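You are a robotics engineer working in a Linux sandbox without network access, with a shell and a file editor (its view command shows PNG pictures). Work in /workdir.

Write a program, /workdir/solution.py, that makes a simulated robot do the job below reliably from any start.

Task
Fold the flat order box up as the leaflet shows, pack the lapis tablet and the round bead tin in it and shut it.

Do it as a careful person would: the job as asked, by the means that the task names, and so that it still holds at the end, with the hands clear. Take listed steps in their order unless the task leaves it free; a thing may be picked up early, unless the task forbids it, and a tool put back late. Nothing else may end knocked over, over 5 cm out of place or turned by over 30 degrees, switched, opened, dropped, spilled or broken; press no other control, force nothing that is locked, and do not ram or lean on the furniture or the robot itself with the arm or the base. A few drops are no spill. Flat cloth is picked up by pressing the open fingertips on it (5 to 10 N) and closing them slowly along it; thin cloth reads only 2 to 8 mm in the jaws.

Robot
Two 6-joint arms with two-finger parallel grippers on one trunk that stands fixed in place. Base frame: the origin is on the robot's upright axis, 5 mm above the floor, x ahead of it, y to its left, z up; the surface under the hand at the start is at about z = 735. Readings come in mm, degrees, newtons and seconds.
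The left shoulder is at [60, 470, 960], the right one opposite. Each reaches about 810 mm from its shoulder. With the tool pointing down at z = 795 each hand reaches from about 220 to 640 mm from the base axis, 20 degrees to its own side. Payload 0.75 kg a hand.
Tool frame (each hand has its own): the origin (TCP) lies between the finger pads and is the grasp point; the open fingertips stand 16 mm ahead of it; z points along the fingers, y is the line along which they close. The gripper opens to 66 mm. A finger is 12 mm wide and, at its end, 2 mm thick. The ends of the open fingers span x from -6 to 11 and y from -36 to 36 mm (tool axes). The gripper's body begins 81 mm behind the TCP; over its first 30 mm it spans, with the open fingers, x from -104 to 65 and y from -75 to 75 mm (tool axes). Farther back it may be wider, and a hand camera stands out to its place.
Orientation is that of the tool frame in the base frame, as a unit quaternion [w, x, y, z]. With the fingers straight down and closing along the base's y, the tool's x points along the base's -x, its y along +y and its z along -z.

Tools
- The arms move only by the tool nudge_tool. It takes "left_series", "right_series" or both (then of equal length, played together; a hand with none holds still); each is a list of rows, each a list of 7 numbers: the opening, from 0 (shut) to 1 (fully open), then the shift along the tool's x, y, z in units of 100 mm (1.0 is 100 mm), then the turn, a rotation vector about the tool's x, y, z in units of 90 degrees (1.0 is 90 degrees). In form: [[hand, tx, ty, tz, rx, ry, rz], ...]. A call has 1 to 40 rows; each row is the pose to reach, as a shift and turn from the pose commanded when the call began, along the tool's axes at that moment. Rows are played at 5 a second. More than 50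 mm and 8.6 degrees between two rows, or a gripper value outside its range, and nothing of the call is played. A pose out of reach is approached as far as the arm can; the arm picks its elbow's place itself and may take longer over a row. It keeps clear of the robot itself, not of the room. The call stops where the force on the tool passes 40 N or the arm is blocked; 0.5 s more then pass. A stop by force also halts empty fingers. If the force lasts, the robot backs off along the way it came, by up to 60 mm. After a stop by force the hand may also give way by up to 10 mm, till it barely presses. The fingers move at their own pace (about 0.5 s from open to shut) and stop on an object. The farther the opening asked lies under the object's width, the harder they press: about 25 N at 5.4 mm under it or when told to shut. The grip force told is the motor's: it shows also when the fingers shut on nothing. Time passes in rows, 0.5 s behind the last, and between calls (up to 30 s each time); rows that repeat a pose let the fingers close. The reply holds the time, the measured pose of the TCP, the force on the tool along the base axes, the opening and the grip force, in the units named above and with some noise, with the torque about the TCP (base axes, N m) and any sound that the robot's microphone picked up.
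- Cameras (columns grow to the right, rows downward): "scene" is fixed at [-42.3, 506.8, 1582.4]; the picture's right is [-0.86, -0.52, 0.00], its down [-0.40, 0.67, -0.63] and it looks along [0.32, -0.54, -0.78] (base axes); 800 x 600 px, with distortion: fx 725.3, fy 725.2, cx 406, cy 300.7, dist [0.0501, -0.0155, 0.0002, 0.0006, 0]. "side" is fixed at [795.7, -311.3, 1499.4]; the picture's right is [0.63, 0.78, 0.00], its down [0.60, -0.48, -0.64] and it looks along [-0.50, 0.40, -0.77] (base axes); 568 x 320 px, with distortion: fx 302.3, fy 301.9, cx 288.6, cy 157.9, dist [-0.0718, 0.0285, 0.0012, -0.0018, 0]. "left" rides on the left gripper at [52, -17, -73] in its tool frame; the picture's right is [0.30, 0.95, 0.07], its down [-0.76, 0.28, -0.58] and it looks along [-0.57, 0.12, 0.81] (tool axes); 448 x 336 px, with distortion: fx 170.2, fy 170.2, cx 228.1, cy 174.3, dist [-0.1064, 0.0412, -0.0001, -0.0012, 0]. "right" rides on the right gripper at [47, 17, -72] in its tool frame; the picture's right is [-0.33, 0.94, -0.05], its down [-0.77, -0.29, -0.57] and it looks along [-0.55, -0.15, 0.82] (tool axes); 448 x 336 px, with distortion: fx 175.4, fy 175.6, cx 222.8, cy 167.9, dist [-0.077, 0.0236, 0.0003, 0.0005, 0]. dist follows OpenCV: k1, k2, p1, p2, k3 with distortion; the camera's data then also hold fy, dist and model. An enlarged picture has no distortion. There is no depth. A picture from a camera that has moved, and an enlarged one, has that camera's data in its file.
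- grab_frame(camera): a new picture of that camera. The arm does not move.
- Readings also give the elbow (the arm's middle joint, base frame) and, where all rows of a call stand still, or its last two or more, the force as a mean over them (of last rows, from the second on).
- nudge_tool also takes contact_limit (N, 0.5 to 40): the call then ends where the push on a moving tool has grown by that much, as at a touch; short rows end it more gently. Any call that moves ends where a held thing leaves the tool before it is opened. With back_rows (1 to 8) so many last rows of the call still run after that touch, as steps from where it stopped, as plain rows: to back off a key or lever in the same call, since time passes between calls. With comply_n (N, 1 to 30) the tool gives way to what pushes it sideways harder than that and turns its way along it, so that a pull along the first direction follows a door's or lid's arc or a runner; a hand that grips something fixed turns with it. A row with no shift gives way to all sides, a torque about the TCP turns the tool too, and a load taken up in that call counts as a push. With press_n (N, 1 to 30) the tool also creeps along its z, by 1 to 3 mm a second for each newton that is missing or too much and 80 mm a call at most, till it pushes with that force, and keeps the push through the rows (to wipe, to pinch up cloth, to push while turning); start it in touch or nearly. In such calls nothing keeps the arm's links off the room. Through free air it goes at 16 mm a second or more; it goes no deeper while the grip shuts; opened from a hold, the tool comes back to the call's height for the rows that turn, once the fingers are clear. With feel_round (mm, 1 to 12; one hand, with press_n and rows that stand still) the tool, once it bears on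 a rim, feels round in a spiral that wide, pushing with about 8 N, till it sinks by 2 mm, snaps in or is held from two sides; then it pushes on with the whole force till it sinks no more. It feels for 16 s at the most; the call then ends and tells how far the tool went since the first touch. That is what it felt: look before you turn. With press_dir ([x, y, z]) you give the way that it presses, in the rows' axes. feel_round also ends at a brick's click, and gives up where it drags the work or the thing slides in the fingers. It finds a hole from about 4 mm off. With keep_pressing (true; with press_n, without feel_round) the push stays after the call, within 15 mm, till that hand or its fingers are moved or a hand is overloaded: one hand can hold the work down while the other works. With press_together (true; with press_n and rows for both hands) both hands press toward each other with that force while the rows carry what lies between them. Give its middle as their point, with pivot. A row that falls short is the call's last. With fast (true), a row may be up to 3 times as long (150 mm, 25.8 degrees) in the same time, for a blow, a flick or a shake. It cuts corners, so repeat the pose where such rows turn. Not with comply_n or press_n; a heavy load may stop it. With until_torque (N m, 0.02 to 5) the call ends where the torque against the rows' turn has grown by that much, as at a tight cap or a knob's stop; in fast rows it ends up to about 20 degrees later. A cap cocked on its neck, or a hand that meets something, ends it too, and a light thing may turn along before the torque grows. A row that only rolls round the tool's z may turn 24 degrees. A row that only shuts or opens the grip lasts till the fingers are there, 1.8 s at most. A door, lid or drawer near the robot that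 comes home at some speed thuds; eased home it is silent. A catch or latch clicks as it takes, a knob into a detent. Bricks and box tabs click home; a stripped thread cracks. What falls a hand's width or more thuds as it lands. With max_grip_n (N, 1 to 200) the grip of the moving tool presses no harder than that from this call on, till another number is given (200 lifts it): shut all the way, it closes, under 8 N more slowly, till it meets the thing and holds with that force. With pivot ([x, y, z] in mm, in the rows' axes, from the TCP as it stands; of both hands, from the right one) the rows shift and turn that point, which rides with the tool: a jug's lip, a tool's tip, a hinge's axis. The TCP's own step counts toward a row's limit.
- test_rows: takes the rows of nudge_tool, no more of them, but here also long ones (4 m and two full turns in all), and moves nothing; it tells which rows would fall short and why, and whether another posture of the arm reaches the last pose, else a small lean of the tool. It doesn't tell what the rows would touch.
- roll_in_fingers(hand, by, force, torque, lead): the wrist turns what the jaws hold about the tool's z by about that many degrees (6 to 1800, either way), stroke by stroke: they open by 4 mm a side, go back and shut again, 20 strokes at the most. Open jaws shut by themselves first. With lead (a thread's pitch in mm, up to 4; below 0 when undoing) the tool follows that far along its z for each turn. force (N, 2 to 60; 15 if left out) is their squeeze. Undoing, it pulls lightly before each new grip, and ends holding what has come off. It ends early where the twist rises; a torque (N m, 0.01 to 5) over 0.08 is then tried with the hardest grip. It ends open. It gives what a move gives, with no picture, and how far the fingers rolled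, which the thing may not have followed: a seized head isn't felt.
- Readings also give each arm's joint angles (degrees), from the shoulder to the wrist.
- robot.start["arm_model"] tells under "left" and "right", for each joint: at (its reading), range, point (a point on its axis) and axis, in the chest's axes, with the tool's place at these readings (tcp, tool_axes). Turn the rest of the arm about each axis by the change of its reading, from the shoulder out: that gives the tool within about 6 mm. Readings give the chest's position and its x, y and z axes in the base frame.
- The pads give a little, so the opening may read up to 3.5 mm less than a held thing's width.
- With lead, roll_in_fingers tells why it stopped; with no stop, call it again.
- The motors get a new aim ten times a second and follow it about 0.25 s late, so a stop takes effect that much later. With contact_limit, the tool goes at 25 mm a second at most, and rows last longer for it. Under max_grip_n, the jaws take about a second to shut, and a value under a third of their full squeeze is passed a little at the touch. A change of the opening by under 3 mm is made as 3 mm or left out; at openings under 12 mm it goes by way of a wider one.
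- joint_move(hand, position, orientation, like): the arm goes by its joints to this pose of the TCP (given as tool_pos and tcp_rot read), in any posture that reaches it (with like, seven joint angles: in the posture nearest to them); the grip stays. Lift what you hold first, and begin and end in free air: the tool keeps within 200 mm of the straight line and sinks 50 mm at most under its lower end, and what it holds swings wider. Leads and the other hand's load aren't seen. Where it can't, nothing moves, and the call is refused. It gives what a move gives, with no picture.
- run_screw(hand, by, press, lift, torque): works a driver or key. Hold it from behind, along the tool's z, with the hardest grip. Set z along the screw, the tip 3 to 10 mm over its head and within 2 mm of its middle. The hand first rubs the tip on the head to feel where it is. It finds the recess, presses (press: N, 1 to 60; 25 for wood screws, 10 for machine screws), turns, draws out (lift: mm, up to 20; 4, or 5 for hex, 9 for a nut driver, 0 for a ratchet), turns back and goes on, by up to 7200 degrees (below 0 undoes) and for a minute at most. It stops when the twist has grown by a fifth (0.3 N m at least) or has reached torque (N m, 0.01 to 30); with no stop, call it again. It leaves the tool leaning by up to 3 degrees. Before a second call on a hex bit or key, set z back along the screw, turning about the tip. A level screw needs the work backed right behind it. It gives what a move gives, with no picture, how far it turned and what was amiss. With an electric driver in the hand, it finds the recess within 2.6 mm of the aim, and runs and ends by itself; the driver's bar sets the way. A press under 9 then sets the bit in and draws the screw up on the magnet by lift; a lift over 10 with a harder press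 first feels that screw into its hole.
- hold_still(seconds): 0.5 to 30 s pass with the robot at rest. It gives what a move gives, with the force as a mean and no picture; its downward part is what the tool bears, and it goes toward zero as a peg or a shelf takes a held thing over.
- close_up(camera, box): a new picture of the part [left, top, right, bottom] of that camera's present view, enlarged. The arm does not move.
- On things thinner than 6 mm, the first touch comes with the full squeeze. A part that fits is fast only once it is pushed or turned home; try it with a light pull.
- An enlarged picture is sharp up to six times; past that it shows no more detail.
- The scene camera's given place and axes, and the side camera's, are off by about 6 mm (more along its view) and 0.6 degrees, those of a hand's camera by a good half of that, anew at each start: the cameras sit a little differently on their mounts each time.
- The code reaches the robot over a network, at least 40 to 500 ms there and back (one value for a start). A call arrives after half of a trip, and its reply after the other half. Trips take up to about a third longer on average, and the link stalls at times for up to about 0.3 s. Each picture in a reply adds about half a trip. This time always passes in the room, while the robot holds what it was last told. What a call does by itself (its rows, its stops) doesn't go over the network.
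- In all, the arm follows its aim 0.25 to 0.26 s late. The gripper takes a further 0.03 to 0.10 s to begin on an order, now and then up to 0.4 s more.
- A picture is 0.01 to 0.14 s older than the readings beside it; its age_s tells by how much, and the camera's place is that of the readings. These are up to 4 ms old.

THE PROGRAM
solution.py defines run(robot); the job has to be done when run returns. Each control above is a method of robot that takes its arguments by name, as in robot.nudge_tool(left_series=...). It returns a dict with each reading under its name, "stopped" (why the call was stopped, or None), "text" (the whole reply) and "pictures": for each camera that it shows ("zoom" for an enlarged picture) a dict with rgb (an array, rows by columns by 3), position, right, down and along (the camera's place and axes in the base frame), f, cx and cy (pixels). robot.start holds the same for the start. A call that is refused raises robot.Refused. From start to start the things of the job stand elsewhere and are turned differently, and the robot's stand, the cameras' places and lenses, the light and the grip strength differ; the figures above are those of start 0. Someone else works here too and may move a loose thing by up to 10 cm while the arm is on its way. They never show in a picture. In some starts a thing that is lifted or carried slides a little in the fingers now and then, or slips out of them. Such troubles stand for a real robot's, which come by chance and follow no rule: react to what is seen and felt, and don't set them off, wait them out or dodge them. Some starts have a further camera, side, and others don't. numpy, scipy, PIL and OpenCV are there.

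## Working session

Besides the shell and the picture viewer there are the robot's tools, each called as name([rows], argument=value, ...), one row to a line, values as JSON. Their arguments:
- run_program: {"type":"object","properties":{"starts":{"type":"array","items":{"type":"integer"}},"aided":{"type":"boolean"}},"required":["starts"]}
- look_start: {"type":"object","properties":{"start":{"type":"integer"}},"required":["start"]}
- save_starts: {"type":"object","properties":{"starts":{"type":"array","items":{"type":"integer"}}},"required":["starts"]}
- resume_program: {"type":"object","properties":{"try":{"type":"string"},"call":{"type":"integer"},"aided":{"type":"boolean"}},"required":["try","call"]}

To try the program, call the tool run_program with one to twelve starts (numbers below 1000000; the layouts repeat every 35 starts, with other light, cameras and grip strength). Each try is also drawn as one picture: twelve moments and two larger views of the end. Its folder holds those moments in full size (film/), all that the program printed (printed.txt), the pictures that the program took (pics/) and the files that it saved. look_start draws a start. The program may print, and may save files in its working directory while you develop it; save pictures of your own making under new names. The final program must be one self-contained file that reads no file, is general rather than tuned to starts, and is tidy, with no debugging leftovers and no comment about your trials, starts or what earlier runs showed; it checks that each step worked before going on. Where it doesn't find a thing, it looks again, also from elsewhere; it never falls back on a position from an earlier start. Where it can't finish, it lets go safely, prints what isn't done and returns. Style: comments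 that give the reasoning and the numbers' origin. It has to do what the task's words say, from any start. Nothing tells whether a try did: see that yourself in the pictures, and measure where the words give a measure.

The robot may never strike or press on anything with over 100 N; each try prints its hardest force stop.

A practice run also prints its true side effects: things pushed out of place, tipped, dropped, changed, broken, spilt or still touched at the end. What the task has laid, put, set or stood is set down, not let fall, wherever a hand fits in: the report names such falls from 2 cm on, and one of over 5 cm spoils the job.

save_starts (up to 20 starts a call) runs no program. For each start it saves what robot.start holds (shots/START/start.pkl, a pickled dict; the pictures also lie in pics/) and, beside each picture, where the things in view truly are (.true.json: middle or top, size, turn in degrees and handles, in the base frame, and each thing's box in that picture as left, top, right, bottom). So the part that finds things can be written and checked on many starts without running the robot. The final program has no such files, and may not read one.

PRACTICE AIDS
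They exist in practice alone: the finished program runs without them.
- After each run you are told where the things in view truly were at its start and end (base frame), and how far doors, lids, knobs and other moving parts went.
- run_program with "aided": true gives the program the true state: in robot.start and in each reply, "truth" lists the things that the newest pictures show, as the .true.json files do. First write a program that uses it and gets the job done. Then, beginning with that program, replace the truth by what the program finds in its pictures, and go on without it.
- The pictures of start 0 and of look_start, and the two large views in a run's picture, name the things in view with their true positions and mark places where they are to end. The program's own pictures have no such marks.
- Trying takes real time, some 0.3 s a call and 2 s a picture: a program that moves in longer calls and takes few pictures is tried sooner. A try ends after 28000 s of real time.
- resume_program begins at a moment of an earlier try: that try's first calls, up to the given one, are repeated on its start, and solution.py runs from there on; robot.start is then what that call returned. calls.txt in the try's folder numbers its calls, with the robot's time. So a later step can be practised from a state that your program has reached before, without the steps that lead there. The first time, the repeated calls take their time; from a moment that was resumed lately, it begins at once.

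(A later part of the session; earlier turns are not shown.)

```bash
cd /workdir && cat src/10_geometry.py src/15_hand.py src/20_arm.py
```

```text
import re
from collections import namedtuple
from contextlib import suppress
from functools import lru_cache
from itertools import product

import cv2
import numpy as np
from numpy.linalg import inv, norm
from scipy.optimize import least_squares
from scipy.spatial.distance import cdist
from scipy.spatial.transform import Rotation


class Trouble(Exception):
    """A step could not be brought off."""


# ---------------------------------------------------------------- geometry

X, Y, Z = np.eye(3)


def unit(v):
    v = np.asarray(v, float)
    return v / norm(v)


def sin(deg):
    return np.sin(np.radians(deg))


def cos(deg):
    return np.cos(np.radians(deg))


def rx(a):
    return np.array([[1, 0, 0], [0, cos(a), -sin(a)], [0, sin(a), cos(a)]])


def ry(a):
    return np.array([[cos(a), 0, sin(a)], [0, 1, 0], [-sin(a), 0, cos(a)]])


def rz(a):
    return np.array([[cos(a), -sin(a), 0], [sin(a), cos(a), 0], [0, 0, 1]])


def about(axis, deg):
    return Rotation.from_rotvec(unit(axis) * deg, degrees=True).as_matrix()


def heading(v):
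    return np.degrees(np.arctan2(v[1], v[0]))


def wrap(deg):
    return (deg + 180) % 360 - 180


def pose(place=(0, 0, 0), axes=np.eye(3)):
    T = np.eye(4)
    T[:3, :3], T[:3, 3] = axes, place
    return T


def apply(T, points):
    return np.asarray(points, float) @ T[:3, :3].T + T[:3, 3]


def small(v):
    """The pose of a shift (mm) and a rotation vector (degrees)."""
    return pose(v[:3], cv2.Rodrigues(np.radians(np.asarray(v[3:6], float)))[0])


def between(A, B):
    """The shift and turn that lead from pose A to pose B, in A's axes."""
    D = inv(A) @ B
    return np.r_[D[:3, 3], Rotation.from_matrix(D[:3, :3]).as_rotvec(degrees=True)]


def aim(along, closing):
    """Tool axes with the fingers pointing `along`, closing as nearly along `closing` as can be."""
    z = unit(along)
    y = unit(closing - z * np.dot(z, closing))
    return np.column_stack([np.cross(y, z), y, z])


def raised(T, by):
    return pose(Z * by) @ T


def robust_fit(misses, doubt, values, rounds=4, trust=1.0):
    """Least squares in which a miss beyond 1 counts less and less, and each value is expected
    within its `doubt` of zero. Gives the values and their covariance."""
    for _ in range(rounds):
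        now = misses(values)
        slopes = np.array([misses(values + step) - now for step in np.diag(doubt) / 1000]) * 1000
        weighted = trust * slopes / (1 + now ** 2)
        covariance = inv(weighted @ slopes.T + np.eye(len(doubt)))
        values = values - doubt * (covariance @ (weighted @ now + values / doubt))
    return values, covariance * np.outer(doubt, doubt)


def paint(size, polygons):
    mask = np.zeros(size[::-1], np.uint8)
    for polygon in polygons:
        cv2.fillPoly(mask, [np.round(polygon * 16).astype(np.int32)], 1, shift=4)
    return mask


def lookup(mask, pixels):
    at = np.clip(np.round(pixels).astype(int), 0, np.array(mask.shape[1::-1]) - 1)
    return mask[at[..., 1], at[..., 0]]


class Grid:
    """A part of the table as seen from above, in square cells."""

    def __init__(self, low, high, cell):
        self.low, self.cell = np.asarray(low, float)[:2], cell
        self.xy = np.stack(np.meshgrid(*[np.arange(low[i], high[i] + cell / 2, cell) for i in (0, 1)]), -1)

    def at(self, height):
        return np.dstack([self.xy, np.full(self.xy.shape[:2], height)])

    def index(self, points):
        return (np.asarray(points)[..., :2] - self.low) / self.cell

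    def paint(self, polygons):
        return paint(self.xy.shape[1::-1], map(self.index, polygons)) > 0

    def hull(self, points):
        return self.paint([cv2.convexHull(np.float32(points[:, :2]))[:, 0]])

    def distance(self, mask):
        """How far each cell lies outside the mask, in mm; inside it, below zero."""
        outside, inside = (cv2.distanceTransform(np.uint8(m), cv2.DIST_L2, 5).clip(0, 999) for m in (~mask, mask))
        return (outside - inside + mask - .5) * self.cell


TABLE = Grid((0, -800), (900, 700), 5)      # all that the arms can reach


# ---------------------------------------------------------------- the hands

# A finger is a wedge, 9.7 by 2 mm at its tip. Per mm back from there, its half width, its
# thickness and the gap at its inner face grow by this much, and its middle drifts by this much
# along the tool's x (measured in pictures of it).
FINGER_WIDENS, FINGER_THICKENS, FINGER_GAP, FINGER_DRIFT = .275, .34, .09, -.075


def on_finger(side, opening, across, through, back):
    """A finger's point, `across` its width (-1 to 1) and `through` its thickness (0 to 1)."""
    grown = np.minimum(back, 65)
    y = opening / 2 + FINGER_GAP * grown + through * (2 + FINGER_THICKENS * grown)
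    return np.stack([across * (4.85 + FINGER_WIDENS * grown) + FINGER_DRIFT * grown, side * y, -back], -1)


def balls(xs, ys, zs, radius):
    return [(x, y, z, radius) for x in xs for y in ys for z in zs]


# The rest of a hand as balls that cover it, from the fingertips (measured in pictures of it).
HAND_BODY = np.array(balls((-29, -4, 21), range(-69, 70, 23), [-96], 12)     # the fingers' rail
                     + balls((-22, -4), (-15, 15), [-124], 26)               # motor
                     + balls([-4], [0], (-165, -205), 34)                    # wrist
                     + balls((-97, -70), (-11, 11), [-131], 25)              # housing on the back
                     + balls((30, 50), (-17, 17), [-100], 15))               # camera


@lru_cache(None)
def hand_balls(opening):
    """The whole hand as balls; the first eight are the fingers."""
    back = np.array([8, 22, 42, 64])
    return np.vstack([np.column_stack([on_finger(side, opening, 0, .5, back), 4 + FINGER_WIDENS * back])
                      for side in (1, -1)] + [HAND_BODY])


# ---------------------------------------------------------------- the arms

TIP = pose([4, 0, 16])      # every pose in this program is that of the fingertips, not the TCP
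OPEN = 66.0
ROW_UNITS = np.repeat([100., 90.], 3)
# Link lengths, from the joint points in arm_model: the upper arm is cranked 60 by 300.
UPPER, CRANK = np.hypot(60, 300), np.degrees(np.arctan2(60, 300))
FOREARM, HAND = 300.0, 200.0
TOOL_AT_ZERO = np.array([[0, 0, 1.], [0, 1, 0], [-1, 0, 0]])
# A joint rests off its command by SAG degrees per N m of weight, give or take the PLAY that
# friction holds it in (measured as reading minus command; the rest is learnt while moving).
SAG = np.array([.26, .175, .11, .55, .43, 1.6])
PLAY = np.array([.21, .6, .48, .2, .27, .25])
PLAY_PER_NM = np.array([0, .07, 0, 0, 0, 0])

# A point of a path: the fingertips' pose, the opening (None keeps it) and a force to bear on with.
Step = namedtuple("Step", "pose grip push", defaults=(None, np.zeros(3)))


class Arm:
    """One arm's kinematics, with the errors between command, reading and true pose."""

    def __init__(self, name, start):
        model = start["arm_model"][name]
        self.name = name
        self.side = 1 if name == "left" else -1
        self.shoulder = np.add(model["point"][1], [0, 0, start["chest position"][2]])
        self.limits = np.delete(model["range"], 2, 0)
        self.offset = np.zeros(6)       # true joint angle minus reading
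        self.flex = np.zeros(6)         # more of that, per N m of weight
        self.way = np.zeros(6)          # which way each joint last turned, -1 to 1
        self.learnt = np.zeros((2, 6))  # what SAG and PLAY miss, turning down and turning up
        self.update(start)
        self.sent = self.q
        self.goal = self.tip
        self.grip = self.width
        self.push = np.zeros(3)
        self.free = True
        self.in_step = False            # whether `sent` is known, or only guessed from the reading

    def update(self, reply):
        w, *xyz = reply[self.name + "_tcp_rot"]
        axes = Rotation.from_quat([*xyz, w]).as_matrix()
        self.read = pose(reply[self.name + "_tool_pos"], axes) @ TIP
        # The pose is steadier than the angles told; these only pick the wrist's posture.
        told = np.delete(reply[self.name + "_joint angles"], 2)
        told[[0, 3, 5]] *= -self.side
        self.q = self.solve(self.read, told)
        self.width = reply[self.name + "_grip_width"]
        self.force = np.array(reply[self.name + "_wrist_force"])

    def chain(self, q):
        """Fingertip pose, elbow, wrist and the six joint axes."""
        waist = rz(q[0])
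        elbow = self.shoulder + waist @ ry(q[1] + CRANK) @ Z * UPPER
        fore = waist @ ry(q[1] + q[2] - 90) @ rx(q[3])
        wrist = elbow + fore[:, 0] * FOREARM
        hand = fore @ ry(q[4]) @ rx(q[5])
        axes = np.array([Z, waist[:, 1], waist[:, 1], fore[:, 0], fore[:, 1], hand[:, 0]])
        return pose(wrist + hand[:, 0] * HAND, hand @ TOOL_AT_ZERO) @ TIP, elbow, wrist, axes

    def forward(self, q):
        return self.chain(q)[0]

    def tcp(self, q):
        return self.forward(q) @ inv(TIP)

    def solve(self, T, like=None):
        """Joint angles for a pose; out of reach, those of the stretched arm."""
        w = apply(T, -TIP[:3, 3] - HAND * Z) - self.shoulder
        d = np.clip(norm(w), 50, UPPER + FOREARM - .01)
        q0 = heading(w)
        q1 = heading([w[2], norm(w[:2])]) - CRANK - np.degrees(
            np.arccos((UPPER ** 2 + d * d - FOREARM ** 2) / (2 * UPPER * d)))
        q2 = CRANK + np.degrees(np.arccos((d * d - UPPER ** 2 - FOREARM ** 2) / (2 * UPPER * FOREARM)))
        W = (rz(q0) @ ry(q1 + q2 - 90)).T @ T[:3, :3] @ TOOL_AT_ZERO.T
        q = np.array([q0, q1, q2, heading([-W[2, 0], W[1, 0]]),
                      np.degrees(np.arccos(np.clip(W[0, 0], -1, 1))), heading([W[0, 2], W[0, 1]])])
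        flipped = wrap(q * [1, 1, 1, 1, -1, 1] + [0, 0, 0, 180, 0, 180])
        if like is not None and abs(flipped - like).sum() < abs(q - like).sum():
            return flipped
        return q

    def slack(self, q):
        """Degrees left to the nearest joint limit, or to an elbow too straight to steer."""
        return min((q - self.limits[:, 0]).min(), (self.limits[:, 1] - q).min(), q[2] - CRANK - 10)

    def body(self, q, opening):
        """Balls (x, y, z, radius) that cover the fingers, the rest of the hand and the forearm."""
        T, elbow, wrist, _ = self.chain(q)
        hand = hand_balls(round(opening))
        forearm = np.linspace([*wrist, 36], [*elbow, 42], 7)
        return np.vstack([np.column_stack([apply(T, hand[:, :3]), hand[:, 3]]), forearm])

    def weight(self, q):
        """Torque of the links' weight on each joint, N m (rough masses: only its shape matters)."""
        T, elbow, wrist, axes = self.chain(q)
        places = np.array([self.shoulder, self.shoulder, elbow, wrist, wrist, wrist])
        torque = np.zeros(6)
        for kg, centre, borne_by in ((.8, .3 * self.shoulder + .7 * elbow, 2), (.75, (elbow + wrist) / 2, 3),
                                     (.9, apply(T, [-16, 0, -136]), 6)):
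            lever = (centre - places) / 1000
            torque[:borne_by] += (9.81 * kg * (lever[:, 0] * axes[:, 1] - lever[:, 1] * axes[:, 0]))[:borne_by]
        return torque

    def torque(self, q, force):
        """Joint torques, N m, that make the fingertips bear on with this force."""
        T, elbow, wrist, axes = self.chain(q)
        places = np.array([self.shoulder, self.shoulder, elbow, wrist, wrist, wrist])
        return (np.cross(T[:3, 3] - places, force) * axes).sum(1) / 1000

    def true_pose(self, q):
        return self.forward(q + self.offset + self.flex * self.weight(q))

    @property
    def tip(self):
        return self.true_pose(self.q)

    def reading_for(self, T, like=None):
        q = self.solve(T, like)
        return q - self.offset - self.flex * self.weight(q)

    def lag(self, q, way):
        """Reading minus command for joints that came to rest turning that way."""
        load = self.weight(q)
        learnt = (self.learnt[0] * (1 - way) + self.learnt[1] * (1 + way)) / 2
        return SAG * load - way * (PLAY + PLAY_PER_NM * abs(load)) + learnt

    def learn(self, rate):
        miss = np.clip(self.q - self.sent - self.lag(self.q, self.way), -.6, .6)
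        self.learnt[0] += rate * miss * (self.way < -.9)
        self.learnt[1] += rate * miss * (self.way > .9)
        self.learnt = np.clip(self.learnt, -1.5, 1.5)


class Arms:
    """Moves both arms through true fingertip poses, ahead of their sag and friction."""

    def __init__(self, robot):
        self.robot = robot
        self.left, self.right = self.both = Arm("left", robot.start), Arm("right", robot.start)
        self.clicks = 0

    def other(self, arm):
        return self.left if arm is self.right else self.right

    def call(self, tool, **arguments):
        reply = getattr(self.robot, tool)(**arguments)
        for arm in self.both:
            arm.update(reply)
        self.clicks += reply["text"].count("click")
        return reply

    def swing(self, arm, T):
        """Go by the joints, through free air. This also tells us the command anew."""
        q = arm.reading_for(T)
        way = np.sign(q - arm.q)
        sent = q - arm.lag(q, way)
        tcp = arm.tcp(sent)
        like = np.insert(sent, 2, 0)
        like[[0, 4, 6]] *= -arm.side
        self.call("joint_move", hand=arm.name, position=tcp[:3, 3].tolist(), like=like.tolist(),
                  orientation=np.roll(Rotation.from_matrix(tcp[:3, :3]).as_quat(), 1).tolist())
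        arm.way, arm.sent, arm.goal, arm.in_step = way, sent, T, True

    def move(self, paths, speed=120, free=True, rest=0, **options):
        """Follow {arm: [Step or pose, ...]} at `speed` mm/s; lists of equal length go in step.
        `free` says that the hands end in the air, so the joints' lag can be learnt from them."""
        legs = {arm: [p if isinstance(p, Step) else Step(p) for p in (path if isinstance(path, list) else [path])]
                for arm, path in paths.items()}
        rows = {arm: [] for arm in legs}
        state = {arm: (Step(arm.goal, arm.grip, arm.push), arm.way,
                       arm.q if arm.free else arm.reading_for(arm.goal, arm.q)) for arm in legs}
        for k in range(max(map(len, legs.values()))):
            ends = {arm: leg[min(k, len(leg) - 1)] for arm, leg in legs.items()}
            spans = {arm: between(state[arm][0].pose, ends[arm].pose) for arm in legs}
            # Five rows a second. A degree of turn counts as 4 mm, what it moves the wrist by,
            # and a newton as 1 mm, what the arm gives under it.
            length = max(max(norm(s[:3]), 4 * norm(s[3:]), norm(ends[arm].push - state[arm][0].push))
                         for arm, s in spans.items())
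            count = int(length * 5 / speed + .9) or 1
            for arm, end in ends.items():
                begin, way, q = state[arm]
                end = end._replace(grip=begin.grip) if end.grip is None else end
                for t in np.arange(1, count + 1) / count:
                    before, q = q, arm.reading_for(begin.pose @ small(spans[arm] * t), q)
                    if arm.slack(q) < 2:
                        raise Trouble(f"the {arm.name} arm cannot reach {q.round()}")
                    way = np.clip(way + (q - before) / .04, -1, 1)
                    push = begin.push + (end.push - begin.push) * t
                    extra = SAG * arm.torque(q, push) if push.any() else 0
                    if end.push.any():
                        way = way * np.minimum(1, abs(q - before) / .02)   # at rest, friction needs no help
                    rows[arm].append((q - arm.lag(q, way) + extra, begin.grip + (end.grip - begin.grip) * t))
                state[arm] = end, way, q
        for arm in legs:
            rows[arm] += rows[arm][-1:] * rest
            (arm.goal, arm.grip, arm.push), arm.way, _ = state[arm]
            arm.free = free
        done = self.play(rows, options)
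        if done and free:
            for arm in legs:
                arm.learn(.5)
        return done

    def play(self, rows, options):
        """Send joint-space rows as nudges, halving any that pass 50 mm or 8.6 degrees."""
        todo = [{arm: (arm.tcp(q), grip) for arm, (q, grip) in zip(rows, row)} for row in zip(*rows.values())]
        while todo:
            first = last = {arm: (arm.tcp(arm.sent), arm.grip) for arm in self.both}
            series = []
            while todo and len(series) < 40:
                steps = {arm: between(last[arm][0], T) for arm, (T, _) in todo[0].items()}
                if any(norm(s[:3]) > 49 or norm(s[3:]) > 8.3 for s in steps.values()):
                    todo.insert(0, {arm: (last[arm][0] @ small(s / 2), todo[0][arm][1]) for arm, s in steps.items()})
                    continue
                last = todo.pop(0)
                series.append({arm: [grip / OPEN, *(between(first[arm][0], T) / ROW_UNITS).tolist()]
                               for arm, (T, grip) in last.items()})
                if any(norm(row[4:]) > 1.3 for row in series[-1].values()):
                    break       # a rotation vector wraps round at half a turn
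            reply = self.call("nudge_tool", **options,
                              **{arm.name + "_series": [row[arm] for row in series] for arm in last})
            for arm, (T, _) in last.items():
                arm.sent = arm.solve(T @ TIP, arm.q)
            if reply["stopped"] or "short by" in reply["text"]:
                for arm in self.both:
                    arm.sent, arm.in_step = arm.q - arm.lag(arm.q, 0 * arm.way), False
                let_go = re.search(r"row (\d+).*left the tool", reply["text"])
                if not let_go:
                    for arm in self.both:
                        arm.goal, arm.push = arm.tip, np.zeros(3)
                    return False
                # Card that gives way in the jaws stops a call like a lost load, and slackens both
                # hands. Go on: whoever carries something checks the grip afterwards.
                left = [{arm: (first[arm][0] @ small(row[1:] * ROW_UNITS), row[0] * OPEN) for arm, row in both.items()}
                        for both in series[int(let_go[1]) - 1:]]
                todo = [{**first, **row} for row in left + todo]
        return True

    def settle(self, arm, within=1.0):
        """Repeat the goal until the fingertips read that near to it."""
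        for _ in range(4):
            if norm(between(arm.tip, arm.goal)[:3]) < within:
                break
            self.move({arm: arm.goal})
```

```bash
cd /workdir && cat src/30_box.py src/35_vision.py
```

```text
# ---------------------------------------------------------------- the box

# The blank as it lies flat, in mm from the middle of its floor, measured in pictures of it:
# y runs to the front wall, x to the far side, z up from the table.
CARD = 3.0
SIDE_X, EAR_Y, FRONT_Y, BACK_Y, WING_X = 81.5, 73.3, 76.5, -76.7, 77.0      # creases
WALL = 48.0
LID_Y, FLAP_Y = BACK_Y - WALL, -267.9
FRONT_END, BACK_END = 177.5, -307.0
EAR_IN, EAR_OUT = 84.5, 127.3
SIDES = {-1: "near", 1: "far"}

# `out` points from the crease at `hinge` out over the panel.
Panel = namedtuple("Panel", "parent hinge out outline")


def mirrored(*half):
    return np.array(half + tuple((-x, y) for x, y in half[::-1]), np.float32)


def make_panels():
    panels = {
        "floor": Panel(None, BACK_Y * Y, Y, mirrored((SIDE_X, BACK_Y), (SIDE_X, FRONT_Y))),
        "front wall": Panel("floor", FRONT_Y * Y, Y, mirrored((82.6, FRONT_Y), (82.6, 124.6))),
        "wall top": Panel("front wall", 124.6 * Y, Y, mirrored((78.3, 124.6), (78.3, 131.4))),
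        "inner wall": Panel("wall top", 131.4 * Y, Y, mirrored(
            (78.3, 131.4), (75.5, FRONT_END), (62, FRONT_END), (60, 180.5), (29, 180.5), (27, FRONT_END))),
        "back wall": Panel("floor", BACK_Y * Y, -Y, mirrored((81.3, LID_Y), (81.3, BACK_Y))),
        "lid": Panel("back wall", LID_Y * Y, -Y, mirrored((77.3, FLAP_Y), (77.3, LID_Y))),
        "flap": Panel("lid", FLAP_Y * Y, -Y, mirrored((60.5, BACK_END), (72, FLAP_Y)))}
    for k, name in SIDES.items():
        def shape(*corners):
            return (np.array(corners) * [k, 1])[::k].astype(np.float32)

        panels[name + " side"] = Panel("floor", k * SIDE_X * X, k * X, shape(
            (SIDE_X, -EAR_Y), (129.3, -EAR_Y), (129.3, EAR_Y), (SIDE_X, EAR_Y)))
        panels[name + " front ear"] = Panel(name + " side", EAR_Y * Y, Y, shape(
            (EAR_IN, EAR_Y), (EAR_OUT, EAR_Y), (EAR_OUT, 113.6), (117.3, 133), (EAR_IN, 133)))
        panels[name + " back ear"] = Panel(name + " side", -EAR_Y * Y, -Y, shape(
            (EAR_IN, -127.6), (117.5, -127.6), (EAR_OUT, -108), (EAR_OUT, -EAR_Y), (EAR_IN, -EAR_Y)))
        panels[name + " wing"] = Panel("lid", k * WING_X * X, k * X, shape(
            (WING_X, -260), (117, -245), (117, -174), (109, -158), (101, -146), (93, -137), (85, -132),
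            (WING_X, -131)))
    return panels


PANELS = make_panels()


def rim(outline, step=4):
    """Points along an anticlockwise outline, clear of its corners, and its outward normals there."""
    points, normals = [], []
    for a, b in zip(outline, np.roll(outline, -1, 0)):
        length, along = norm(b - a), unit(b - a)
        for t in np.linspace(2.5, length - 2.5, int((length - 3) / step)):
            points.append([*a + along * t, CARD / 2])
            normals.append([along[1], -along[0], 0])
    return np.array(points), np.array(normals)


RIMS = {name: rim(panel.outline) for name, panel in PANELS.items()}


def slab(name):
    """The corners of a panel's two faces."""
    outline = PANELS[name].outline
    return [np.column_stack([outline, np.full(len(outline), z)]) for z in (0, CARD)]


def creased(name, angle):
    """How a fold of `angle` degrees moves a panel against its parent."""
    panel = PANELS[name]
    hinge = panel.hinge + CARD / 2 * Z
    turn = rx(angle * panel.out[1]) if panel.out[1] else ry(-angle * panel.out[0])
    return pose(hinge - turn @ hinge, turn)


class Box:
    """Where the box stands and how far each crease is folded. The floor's angle is how far the
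    tray is tipped up about its back crease."""

    def __init__(self, frame, angles=None):
        self.frame = frame
        self.angles = dict(angles or dict.fromkeys(PANELS, 0.0))

    def folded(self, changes):
        return Box(self.frame, {**self.angles, **changes})

    def put(self, frame):
        return Box(frame, self.angles)

    def places(self):
        """For each panel, the pose that takes its flat coordinates into the base frame."""
        places = {None: self.frame}
        for name, panel in PANELS.items():
            places[name] = places[panel.parent] @ creased(name, self.angles[name])
        del places[None]
        return places

    def faces(self):
        return [apply(T, face) for name, T in self.places().items() for face in slab(name)]

    def edges(self):
        return np.vstack([apply(T, RIMS[name][0][::3]) for name, T in self.places().items()])

    def middles(self):
        """Points on the panels, half way in from their edges."""
        return np.vstack([apply(T, (RIMS[name][0][::3] + RIMS[name][0].mean(0)) / 2) for name, T in self.places().items()])

    def card(self):
        return np.vstack([self.edges(), self.middles()[::2]])

    def swept(self, frame):
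        """Its edges all along the way to another place."""
        way = between(self.frame, frame)
        return np.vstack([self.put(self.frame @ small(way * part)).edges() for part in np.linspace(0, 1, 6)])

    def variants(self, folds):
        """The box with each choice from {crease: angles}."""
        return [self.folded(dict(zip(folds, angles))) for angles in product(*folds.values())]

    def moving(self, folds):
        """The corners that these choices move, in all their places."""
        corners = np.array([np.vstack(box.faces()) for box in self.variants(folds)])
        return corners[:, np.ptp(corners, axis=0).max(1) > 1].reshape(-1, 3)


# ---------------------------------------------------------------- pictures

CARD_COLOUR = np.array([1.16, 1, .84])      # its mean hue over many cameras; each is balanced to it


def told_pose(picture):
    axes = np.column_stack([picture["right"], picture["down"], picture["along"]])
    return pose(picture["position"], Rotation.from_matrix(axes).as_matrix())


class Camera:
    """What has to be put right in a camera's place and colours."""

    def __init__(self, name, picture, arm):
        self.name, self.arm, self.gain = name, arm, np.ones(3)
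        self.told = inv(arm.read) @ told_pose(picture) if arm else told_pose(picture)
        self.mount = self.told      # its true pose; for a hand camera, seen from the fingertips

    def true_pose(self, view):
        error = self.mount @ inv(self.told)
        if self.arm:
            error = self.arm.true_pose(view.q) @ error @ inv(self.arm.forward(view.q))
        return error @ view.told

    def balance(self, view, blank):
        points = apply(blank.frame, Grid((-60, -260), (60, 160), 10).at(CARD))
        rgb = view.colours(view.pixels(points))[:, view.shows(points)[1]]
        if rgb.shape[1] > 50:
            self.gain = self.gain * CARD_COLOUR / np.median(rgb / rgb[1], 1)


class View:
    """A picture, the camera that took it, and the balls that stood in its way."""

    def __init__(self, camera, picture, screens):
        self.camera, self.screens = camera, screens
        self.rgb = cv2.GaussianBlur(picture["rgb"].astype(np.float32), (0, 0), .7) + 8
        self.focal = np.array([picture["f"], picture.get("fy", picture["f"])])
        self.centre = np.array([picture["cx"], picture["cy"]])
        self.dist = np.zeros(5) if picture.get("dist") is None else picture["dist"]
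        self.size = np.array(self.rgb.shape[1::-1])
        self.told = told_pose(picture)
        self.q = camera.arm and camera.arm.q
        self.pose = camera.true_pose(self)

    def pixels(self, points, camera=None):
        p = apply(inv(self.pose if camera is None else camera), points)
        x, y = (np.clip(p[..., i] / np.maximum(p[..., 2], 1), -3, 3) for i in (0, 1))
        k1, k2, p1, p2, k3 = self.dist
        r2 = x * x + y * y
        bent = np.minimum(r2, 1.5 * norm(self.centre / self.focal) ** 2)   # the model holds in view only
        scale = 1 + bent * (k1 + bent * (k2 + bent * k3))
        return self.centre + self.focal * np.stack([x * scale + 2 * p1 * x * y + p2 * (r2 + 2 * x * x),
                                                    y * scale + 2 * p2 * x * y + p1 * (r2 + 2 * y * y)], -1)

    def grain(self, points):
        """How many mm a pixel covers at these points."""
        return np.maximum(apply(inv(self.pose), points)[..., 2], 1) / self.focal[0]

    def sees(self, points):
        at = self.pixels(points)
        rays, centres = points - self.pose[:3, 3], self.screens[:, :3] - self.pose[:3, 3]
        lengths = norm(rays, axis=-1, keepdims=True)
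        along = np.float32(rays / lengths) @ np.float32(centres.T)
        grazing = np.sqrt(np.maximum((centres ** 2).sum(1) - (self.screens[:, 3] + 3) ** 2, 0))
        return ((at > 1) & (at < self.size - 2)).all(-1) & ~((along > grazing) & (along < lengths)).any(-1)

    def colours(self, pixels):
        """Red, green and blue at these pixels; outside the picture black."""
        found = cv2.remap(self.rgb, pixels.astype(np.float32).reshape(len(pixels), -1, 2), None,
                          cv2.INTER_LINEAR, borderValue=(1, 1, 1))
        return np.moveaxis(found.reshape(*pixels.shape[:-1], 3) * self.camera.gain, -1, 0)

    def shows(self, points):
        """Which of these points are in sight, and which of them look like card and like mat."""
        seen, rgb = self.sees(points), self.colours(self.pixels(points))
        return seen, seen & is_card(rgb), seen & is_mat(rgb)

    def shadows(self, box):
        """The parts of the table that the box's faces hide."""
        eye, table = self.pose[:3, 3], box.frame[2, 3]
        return [eye + (face - eye) * (eye[2] - table) / np.maximum(eye[2] - face[:, 2:], 10) for face in box.faces()]

    def across(self, points, along, outward):
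        """Pixels of points on edges that run `along`, and the picture's normals of these edges."""
        at = self.pixels(points)
        normals = (self.pixels(points + along) - at)[:, ::-1] * [1, -1]
        normals /= norm(normals, axis=1, keepdims=True) + 1e-9
        return at, normals * np.sign((normals * (self.pixels(points + outward) - at)).sum(1, keepdims=True))

    def find_edges(self, at, normals, reach, judge):
        """Search `reach` pixels along the normals for the sharpest step that `judge` accepts."""
        steps = np.arange(-reach - 3, reach + 3.1, .5)
        rgb = self.colours(at[:, None] + normals[:, None] * steps[:, None])
        slope = abs(rgb[:2, :, 5:-7] - rgb[:2, :, 7:-5]).sum(0)
        merit = slope * judge(rgb[:, :, :-12], rgb[:, :, 12:]) * (np.minimum(rgb[0, :, :-12], rgb[0, :, 12:]) > 8)
        rows, best = np.arange(len(at)), merit.argmax(1).clip(1, slope.shape[1] - 2)
        before, peak, after = (slope[rows, best + i] for i in (-1, 0, 1))
        shift = steps[6:-6][best] + np.clip((after - before) / (4 * peak - 2 * before - 2 * after + 1e-6), -1, 1) / 2
        return at + normals * shift[:, None], merit[rows, best] > 14


def warmth(rgb):
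    """About 0.24 for card, 0 for grey, and below that for the mat."""
    return np.log(rgb[0] / np.sqrt(rgb[1] * rgb[2]))


def greenness(rgb):
    """About -0.02 for card, paper and the arms; for the mat 0.04 under glare, else 0.1 or more."""
    return np.log(rgb[1] / rgb[0] ** .6 / rgb[2] ** .4)


def is_card(rgb):
    return (warmth(rgb) > .05) & (rgb[0] > 70)


def is_mat(rgb):
    return (greenness(rgb) > .025) & (rgb[1] > np.maximum(rgb[0], .72 * rgb[2])) & (rgb[1] > 40)


def card_on_mat(inside, outside):
    return (warmth(inside) > np.maximum(warmth(outside) + .2, .03)) & (outside[1] > 1.05 * outside[0])


def finger_on_anything(inside, outside):
    return (inside.max(0) < 110) & (outside[1] > 1.4 * inside[1])


class Outline:
    """Edges found in a picture, and the points of a model that belong on them."""

    def __init__(self, view, places):
        self.view, self.places, self.points = view, places, {}
        self.found, self.normals = np.zeros((2, 0, 2))

    def search(self, name, points, at, normals, reach, judge):
        if len(points):
            found, good = self.view.find_edges(at, normals, reach, judge)
            self.points[name] = points[good]
            self.found, self.normals = np.vstack([self.found, found[good]]), np.vstack([self.normals, normals[good]])

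    def model(self, places=None):
        places = places or self.places
        return np.vstack([np.zeros((0, 3))] + [apply(places[name], p) for name, p in self.points.items()])

    def misses(self, places=None, camera=None):
        """Pixels by which the model would miss the edges from these places or this camera."""
        return ((self.view.pixels(self.model(places), camera) - self.found) * self.normals).sum(1)


def box_outline(view, box, reach):
    """Where the box's edges stand against the mat."""
    outline, mask = Outline(view, box.places()), paint(view.size, map(view.pixels, box.faces()))
    for name, T in outline.places.items():
        points, out = RIMS[name]
        sight = apply(inv(T), view.pose[:3, 3]) - points
        # Of a cut edge's two borders, the outline is the one between a seen and an unseen face.
        face = -np.sign((sight * out).sum(1) * sight[:, 2])[:, None] * Z
        points = points + face * CARD / 2
        at, normals = view.across(apply(T, points), np.cross(out, Z) @ T[:3, :3].T, (out + face) @ T[:3, :3].T)
        bare = lookup(mask, at + 3 * normals) + lookup(mask, at + 5 * normals) == 0
        bare &= ((at > 4) & (at < view.size - 5)).all(1) & view.sees(apply(T, points))
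        outline.search(name, points[bare], at[bare], normals[bare], reach, card_on_mat)
    return outline


def finger_outline(view, reach):
    """Where the ends of its own open fingers show in a hand camera whose pose is told from them."""
    edges = []
    for side in (1, -1):
        flats = [0, -side, -FINGER_GAP], [0, side, FINGER_GAP + FINGER_THICKENS]
        for v, flat in enumerate(flats):
            edges += [(on_finger(side, OPEN, u, v, 0), X, flat, Z) for u in np.linspace(-.7, .7, 5)]
            for u in (1, -1):
                edge = on_finger(side, OPEN, u, v, np.arange(3, 22, 2))
                edges += [(point, edge[1] - edge[0], flat, [u, 0, FINGER_WIDENS + u * FINGER_DRIFT]) for point in edge]
    points, along, one, other = np.array(edges).transpose(1, 0, 2)
    sight = view.pose[:3, 3] - points
    bare = (sight * one).sum(1) * (sight * other).sum(1) < 0
    outline = Outline(view, {"hand": np.eye(4)})
    outline.search("hand", points[bare], *view.across(points[bare], along[bare], (one + other)[bare]),
                   reach, finger_on_anything)
    return outline


def fit_camera(view, outline_within, reaches=(16, 8, 4, 2), doubt=(20, 4)):
    """Move the view's camera, by about `doubt` mm and degrees at most, until an outline fits.
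    Gives the number of edge points that agree and the covariance of the camera's pose."""
    first = view.pose
    shift = np.zeros(6)
    for reach in reaches:
        outline = outline_within(reach)
        shift, covariance = robust_fit(lambda v: outline.misses(camera=first @ small(v)) * 4 / reach,
                                       np.repeat(doubt, 3), shift)
        view.pose = first @ small(shift)
    return (abs(outline.misses()) < .7).sum(), covariance


def fit_box(views, box):
    """The box's place and folds, near the given ones, that best fit its outline in all views, and
    how many mm its place is still in doubt. A hand camera counts for more than a fixed one, since
    it shares what is left of its arm's errors."""
    def shaped(v):
        return Box(box.frame @ pose([*v[:2], 0], rz(v[2])), {n: box.angles[n] + d for n, d in zip(PANELS, v[3:])})

    def misses(v):
        places, shifts = shaped(v).places(), v[3 + len(PANELS):].reshape(-1, 3)
        return np.concatenate([outline.misses(places, pose(shift) @ outline.view.pose)
                               for outline, shift in zip(outlines, shifts)]) * grain / np.hypot(reach / 4, grain / 2)

    doubt = np.concatenate([[15, 15, 5], [2] * len(PANELS)] + [[.5, .5, 1.5] if v.camera.arm else [2, 2, 1] for v in views])
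    values = 0. * doubt
    for reach in (20, 10, 5, 3):
        outlines = [box_outline(v, shaped(values), np.clip(round(reach / v.grain(box.frame[:3, 3])), 2, 30)) for v in views]
        grain = np.concatenate([outline.view.grain(outline.model()) for outline in outlines])
        # Neighbouring edge points err together, so ten of them count as one.
        values, covariance = robust_fit(misses, doubt, values, 3, .1)
    return shaped(values), np.sqrt(np.diag(covariance)[:3] @ [1, 1, 4])


def misfit(views, box):
    """The share of the box that looks like mat."""
    seen, _, mat = np.sum([view.shows(box.middles()) for view in views], (0, 2))
    return mat / max(seen, 1)


def find_box(view, box):
    """The best place in a picture for this shape, with card inside it and mat around it, for
    either way round. Each comes with a score between 0 and 1."""
    place = box.frame[:3, 3]
    _, card, mat = np.float32(view.shows(TABLE.at(place[2])))
    sight, near, found = view.pose[:3, 3] - place, Grid((-350, -350), (350, 350), TABLE.cell), []
    for turn in range(-90, 270, 5):
        inside = near.paint(face - face[:, 2:] * sight / sight[2] for face in box.put(pose(axes=rz(turn))).faces())
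        ring = ~inside & (near.distance(inside) < 20)
        score = cv2.filter2D(card - mat, -1, inside / inside.sum(), borderType=cv2.BORDER_CONSTANT)
        score *= cv2.filter2D(mat, -1, ring / ring.sum(), borderType=cv2.BORDER_CONSTANT)
        found.append((score.max(), box.put(pose([*TABLE.xy.reshape(-1, 2)[score.argmax()], place[2]], rz(turn)))))
    return [max(half, key=lambda scored: scored[0]) for half in (found[:36], found[36:])]


def fluting(view, T, name):
    """How strongly the flutes show where a panel's cut edge would be: light and dark take turns
    along it every few mm, which gives 0.1 or more, against 0.02 on plain card."""
    points, out = RIMS[name]
    cut = (out[:, 0] * np.sign(points[:, 0]) > .7) & ((apply(inv(T), view.pose[:3, 3]) * out).sum(1) > (points * out).sum(1))
    if not cut.any():
        return 0
    ends = apply(T, points[cut, None] + np.cross(out[cut], Z)[:, None] * np.arange(-3, 4)[:, None])
    rgb = view.colours(view.pixels(ends))
    steps = np.minimum(abs(np.log(rgb[0, :, 2:] / rgb[0, :, :-2])), .25).mean(1)
    return (steps * view.sees(ends[:, 3]) * (warmth(rgb).min(1) > 0)).mean()


def likeness(views, boxes, near):
    """For each box, the mm² of this grid where it would hide card, less twice those of mat."""
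    scores = np.zeros(len(boxes))
    for view in views:
        _, card, mat = np.float32(view.shows(near.at(boxes[0].frame[2, 3])))
        scores += [(card - 2 * mat)[near.paint(view.shadows(box))].sum() for box in boxes]
    return scores * near.cell ** 2


def fit_folds(views, box, folds):
    """The best choice from {crease: angles}. A panel should hide card and no mat, and have flutes
    at its edge; where neither tells, the angle nearest to the expected one wins."""
    boxes, corners = box.variants(folds), box.moving(folds)
    border = 20 + np.ptp(corners[:, 2])
    # Scaled so that a strip of 1 mm along an edge, flutes of 0.01 and 10 degrees weigh the same.
    width = max(np.ptp(PANELS[name].outline @ PANELS[name].out[1::-1]) for name in folds)
    scores = likeness(views, boxes, Grid(corners.min(0) - border, corners.max(0) + border, 1.5)) / (2 * width)
    for (i, variant), name in product(enumerate(boxes), folds):
        scores[i] -= abs(variant.angles[name] - box.angles[name]) / 10
        if name.endswith(("side", "ear", "wing")):
            scores[i] += sum(100 * max(0, fluting(view, variant.places()[name], name) - .04) for view in views)
    return boxes[scores.argmax()]


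def recognise(views, box, folds):
    """The box near where it is expected. Where the arms hide most of it, it is taken to be there."""
    for _ in range(1 + bool(folds)):
        shaped = fit_folds(views, box, folds) if folds else box
        fitted, doubt = fit_box(views, shaped)
        if doubt > 3:
            return shaped
        box = box.put(fitted.frame)
    return fitted


# The two things to pack: length, width, height and corner radius. Sizes differ by up to 8 %.
ITEMS = {"tablet": np.array([76.5, 48.5, 17, 8]), "tin": np.array([53, 53, 18, 26.5])}
Item = namedtuple("Item", "name frame size")        # frame: middle of its underside, x along its length


def alike(item):
    """The frames from which an item looks the same."""
    return [item.frame @ pose(axes=rz(turn)) for turn in range(0, 360, 30 if item.name == "tin" else 180)]


def beyond(size, points):
    """How far points, told in its frame, lie outside an item's outline."""
    out = abs(points) - size[:2] / 2 + size[3]
    return norm(np.maximum(out, 0), axis=-1) + np.minimum(out.max(-1), 0) - size[3]


def find_item(views, name, area, box, border, allowed):
    """The place in this grid where an item's shape shows neither the mat, its wooden border nor
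    the box, and its surroundings do; None if there is no such place."""
    base, looks, ground = box.frame[2, 3], 1e-9, 0
    # The tin's side mirrors the mat, so only its lid tells. Sharper views count for more.
    for view, height in product(views, (17, 12 if name == "tin" else 2)):
        points = area.at(base + height)
        seen, card, mat = view.shows(points)
        on_box = cv2.dilate(paint(view.size, map(view.pixels, box.faces())), None, iterations=3)
        card &= border | (lookup(on_box, view.pixels(points)) > 0)
        weight = np.maximum(view.grain(points), 1) ** -2
        looks, ground = looks + seen * weight, ground + (card | mat) * weight
    solid = np.float32(np.clip(1 - 4 * ground / looks, -1, 1) * (looks > 1e-9))
    reach = area.cell * round(60 / area.cell)
    near, best, found = Grid((-reach, -reach), (reach, reach), area.cell), 1.2, None
    for scale, turn in product((.94, 1, 1.06), [0] if name == "tin" else range(0, 180, 4)):
        size = ITEMS[name] * scale
        outside = beyond(size, near.xy @ rz(turn)[:2, :2])
        inner, outer = (outside < 0) * np.exp(outside / 8), (outside > 0) * np.exp(-outside / 5)
        score = cv2.filter2D(solid, -1, inner / inner.sum() - outer / outer.sum(), borderType=cv2.BORDER_CONSTANT)
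        score *= allowed
        if score.max() > best:
            best = score.max()
            found = Item(name, pose([*area.xy.reshape(-1, 2)[score.argmax()], base], rz(turn)), size)
    return found
```

```bash
cd /workdir && cat src/37_eyes.py src/40_room.py
```

```text
class Eyes:
    """Takes the pictures."""

    def __init__(self, robot, arms):
        self.robot, self.arms = robot, arms
        pictures, hands = robot.start["pictures"], {arm.name: arm for arm in arms}
        self.cameras = {name: Camera(name, picture, hands.get(name)) for name, picture in pictures.items()}
        self.fixed = [name for name in pictures if name not in hands]
        self.first = {name: self.develop(name, picture) for name, picture in pictures.items()}

    def develop(self, name, picture):
        screens = []
        for arm in self.arms:
            q = arm.solve(arm.tip)
            body, upper_arm = arm.body(q, arm.width), np.linspace([*arm.chain(q)[1], 42], [*arm.shoulder, 50], 7)
            screens += [body[:8]] if arm.name == name else [body, upper_arm]
        return View(self.cameras[name], picture, np.vstack(screens))

    def whole(self, name):
        return self.develop(name, self.robot.grab_frame(camera=name)["pictures"][name])

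    def close_ups(self, points, arms):
        """Views of these points from the fixed cameras and these arms, as far as they are in sight."""
        views = []
        for name in [arm.name for arm in arms] + self.fixed:
            camera, lens = self.cameras[name], self.first[name]
            at = lens.pixels(points, camera.arm.tip @ camera.mount if camera.arm else camera.mount)
            low, high = (np.clip(corner, 0, lens.size).astype(int) for corner in (at.min(0), at.max(0)))
            if (high - low > .7 * lens.size).any():
                views.append(self.whole(name))
            elif (high - low > 10).all():
                reply = self.robot.close_up(camera=name, box=[*low.tolist(), *high.tolist()])
                views.append(self.develop(name, reply["pictures"]["zoom"]))
        return views


def padded(points, by):
    return np.vstack([points + by * way for way in (X, -X, Y, -Y)])


# ---------------------------------------------------------------- calibration

# A hand camera's pose as measured against the blank while it lay in its place number `lie`,
# or, with no `lie`, against its own fingers.
Sighting = namedtuple("Sighting", "camera q lie pose weight")

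# How far each error may be expected to go: joint offsets, flex per N m, the camera's mount.
ERROR_SIZES = np.array([2, 2, 2, 2, 2, 2, .01, .08, .25, 1, 1, 1, 3, 3, 4, .5, .5, .5])
# What the errors leave unexplained at the fingertips, in mm and degrees.
ARM_SCATTER, FINGER_SCATTER = np.repeat([.6, .15], 3), np.repeat([.2, 1.], 3)


class Calibration:
    """Finds the errors of the arms' readings, with the flat blank as the target."""

    def __init__(self, cameras):
        self.cameras, self.sightings, self.lies = cameras, [], []
        self.errors = np.zeros((2, len(ERROR_SIZES)))

    def note(self, view, lie, T, covariance, scatter):
        lever = inv(view.camera.mount)[:3, 3]
        scatter = scatter * np.block([[np.eye(3), np.cross(np.eye(3), np.radians(lever))], [np.zeros((3, 3)), np.eye(3)]])
        self.sightings.append(Sighting(view.camera, view.q, lie, T, inv(np.linalg.cholesky(covariance + scatter @ scatter.T))))

    def sight_fingers(self, view):
        view.pose = view.camera.told
        count, covariance = fit_camera(view, lambda reach: finger_outline(view, reach), (14, 8, 4, 2), (3, .35))
        if count > 25:
            self.note(view, None, view.pose, covariance, FINGER_SCATTER)
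        view.pose = view.camera.true_pose(view)
        return count > 25

    def sight_blank(self, view):
        blank = Box(self.lies[-1])
        view.pose = view.camera.true_pose(view)
        count, covariance = fit_camera(view, lambda reach: box_outline(view, blank, reach), (24, 16, 8, 4, 2))
        if count > 70:
            self.note(view, len(self.lies) - 1, inv(blank.frame) @ view.pose, covariance, ARM_SCATTER)
            self.solve()
        return count > 70

    def misses(self, sighting):
        camera = sighting.camera
        expected = camera.mount
        if sighting.lie is not None:
            expected = inv(self.lies[sighting.lie]) @ camera.arm.true_pose(sighting.q) @ expected
        return sighting.weight @ between(sighting.pose, expected)

    def solve(self):
        """Set the arms' errors and the blank's places to fit all sightings."""
        def misses(change):
            values = first + change
            self.errors = values[:self.errors.size].reshape(2, -1)
            for camera, errors in zip(self.cameras, self.errors * ERROR_SIZES):
                camera.arm.offset, camera.arm.flex, camera.mount = errors[:6], errors[6:12], camera.told @ small(errors[12:])
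            height, *lies = values[self.errors.size:]
            self.lies = [pose([x, y, height], rz(turn)) for x, y, turn in np.reshape(lies, (-1, 3))]
            return np.concatenate([self.errors.ravel(), change[self.errors.size:] / 100, *map(self.misses, self.sightings)])

        first = np.r_[self.errors.ravel(), self.lies[-1][2, 3],
                      np.ravel([[*T[:2, 3], heading(T[:, 0])] for T in self.lies])]
        misses(least_squares(misses, 0 * first, loss="soft_l1", f_scale=2, max_nfev=30, ftol=1e-4).x)

    def agrees(self):
        """Whether the blank has lain still in its last place. If not, those sightings are dropped."""
        last = len(self.lies) - 1
        fits = [abs(self.misses(s)).max() < 6 for s in self.sightings if s.lie == last]
        if fits.count(True) >= 6 and fits.count(False) < 2:
            return True
        self.sightings = [s for s in self.sightings if s.lie != last]
        self.solve()
        return False


# ---------------------------------------------------------------- keeping clear

DECK_FRONT, DECK_TOP = 173, 842     # the robot's own deck, between its shoulders
LEAFLET_HEIGHT, LEAFLET_LEAN = 280, .4      # its board is 265 high and leans back by 0.5 of that
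AMPLE = 20                          # mm of room to spare, beyond which more is no better


def hands_margin(one, other):
    """The hands' places are known well against each other and the card, and the balls stand out
    over them by 2 mm or more, so there each mm counts four times."""
    return 4 * ((cdist(one[:, :3], other[:, :3]) - one[:, None, 3] - other[:, 3]).min() + 2)


class Room:
    """The table, and what the arms have to keep clear of."""

    def __init__(self):
        self.table = 738.0      # about; the cameras find it to a mm
        self.to_edge = self.to_leaflet = np.full(TABLE.xy.shape[:2], 999.)

    def chart(self, views, blank):
        """The mat's outline is the table's. What hides much of it from all views is the leaflet."""
        def parts(mask):
            return cv2.connectedComponents(cv2.morphologyEx(np.uint8(mask), cv2.MORPH_OPEN, np.ones((3, 3))))[1]

        seen, _, votes = np.sum([view.shows(TABLE.at(self.table)) for view in views], 0)
        mat = votes > seen / 6
        free = parts(mat | (TABLE.distance(TABLE.paint(blank.faces())) < 8))
        free = free == lookup(free, TABLE.index(blank.frame[:3, 3]))
        table = TABLE.hull(TABLE.xy[free & mat])
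        x, y = np.moveaxis(TABLE.xy, -1, 0)
        hidden = ~free & ((TABLE.distance(table) < -20) | (x > 400) & (y < 100))
        wide = parts(TABLE.distance(hidden) < -28)      # wider than an item
        leaflet = np.isin(wide, wide[(wide > 0) & (x > 560) & (abs(y - blank.frame[1, 3]) < 250)])
        self.to_edge, self.to_leaflet = -TABLE.distance(table), TABLE.distance(hidden & (TABLE.distance(leaflet) < 42))

    def footing(self, points):
        """How far these points are from the table's edge; its wooden border is over 20 mm wide."""
        return lookup(self.to_edge, TABLE.index(points)) + 20

    def from_leaflet(self, points):
        height = points[..., 2] - self.table
        beside = lookup(self.to_leaflet, TABLE.index(points - LEAFLET_LEAN * height[..., None] * X))
        return np.maximum(beside, height - LEAFLET_HEIGHT) - 3

    def margin(self, arm, step, card):
        """Room to spare for an arm at this step, in mm, and its body there. A degree to a joint's
        limit, or to the straight wrist that cannot be steered, counts as 2 mm."""
        q = arm.solve(step.pose)
        body = arm.body(q, step.grip)
        x, _, z, radius = body.T
        deck = np.hypot(np.maximum(x - DECK_FRONT, 0), np.maximum(z - DECK_TOP, 0))
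        deck += np.minimum(np.maximum(x - DECK_FRONT, z - DECK_TOP), 0)
        q = q - arm.offset
        # The fingers may touch the table and the card.
        return min(AMPLE, 2 * (arm.slack(q) - 5), 2 * (q[4] - 10), (deck - radius).min(),
                   (self.from_leaflet(body[:, :3]) - radius).min(), 2 * (z - radius - self.table)[8:].min(),
                   4 * ((cdist(body[8:, :3], card) - radius[8:, None]).min(initial=AMPLE) + 3)), body


def slanted(arm, lean, tilt=0.0, turn=0.0):
    """A hand that leans back toward its own side, tilts its top along x, and closes along x."""
    return rz(turn) @ ry(tilt) @ aim([0, -arm.side * sin(lean), -cos(lean)], arm.side * X)


class Mover(Arms):
    """Takes the hands from one piece of work to the next."""

    def __init__(self, robot, room):
        super().__init__(robot)
        self.room = room
        self.card = np.zeros((0, 3))    # points all over the box

    def margin(self, arm, steps):
        """Room to spare along a path, with the other hand where it is."""
        other = self.other(arm)
        beside = other.body(other.solve(other.tip), other.width)
        return min(min(spare, hands_margin(body, beside) / 2)
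                   for spare, body in (self.room.margin(arm, step, self.card) for step in steps))

    def over(self, arm, T, height):
        lowest = (arm.body(arm.solve(T), OPEN) @ [0, 0, 1, -1]).min()
        return raised(T, max(0, self.room.table + height - lowest))

    def lift(self, arm, height):
        """Let go of any push and rise until all of the hand is that high over the table."""
        T = self.over(arm, arm.goal, height)
        if T[2, 3] > arm.goal[2, 3] + 3 or arm.push.any():
            self.move({arm: [arm.goal, T]}, 160)

    def cross(self, arm, step, height):
        """Rise, and cross by the joints, clear of the other arm, to the place above `step`."""
        self.lift(arm, height)
        first, last = arm.solve(arm.goal), arm.solve(self.over(arm, step.pose, height))

        def by_way_of(*stops):
            return [Step(arm.forward(q), step.grip) for a, b in zip(stops, stops[1:])
                    for q in np.linspace(a, b, int(abs(b - a).max() / 7) + 2)[1:]]

        def aside(q, back, out, up):
            return arm.solve(pose([-back, arm.side * out, up]) @ arm.forward(q))

        def spare(steps):
            dip = max(self.over(arm, s.pose, height)[2, 3] - s.pose[2, 3] for s in steps)
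            return min(self.margin(arm, steps), AMPLE + 10 - 2 * dip)

        route = by_way_of(first, last)
        if spare(route) < AMPLE:
            route = max([route] + [by_way_of(first, aside(first, *by), aside(last, *by), last) for by in (
                (0, 40, 20), (0, 90, 40), (0, 150, 60), (0, 0, 80), (50, 0, 40), (50, 80, 60))], key=spare)
        if spare(route) < -6:
            raise Trouble(f"the {arm.name} hand has no way through")
        if not self.move({arm: route}, 200):
            raise Trouble(f"the {arm.name} hand met something on its way")
```

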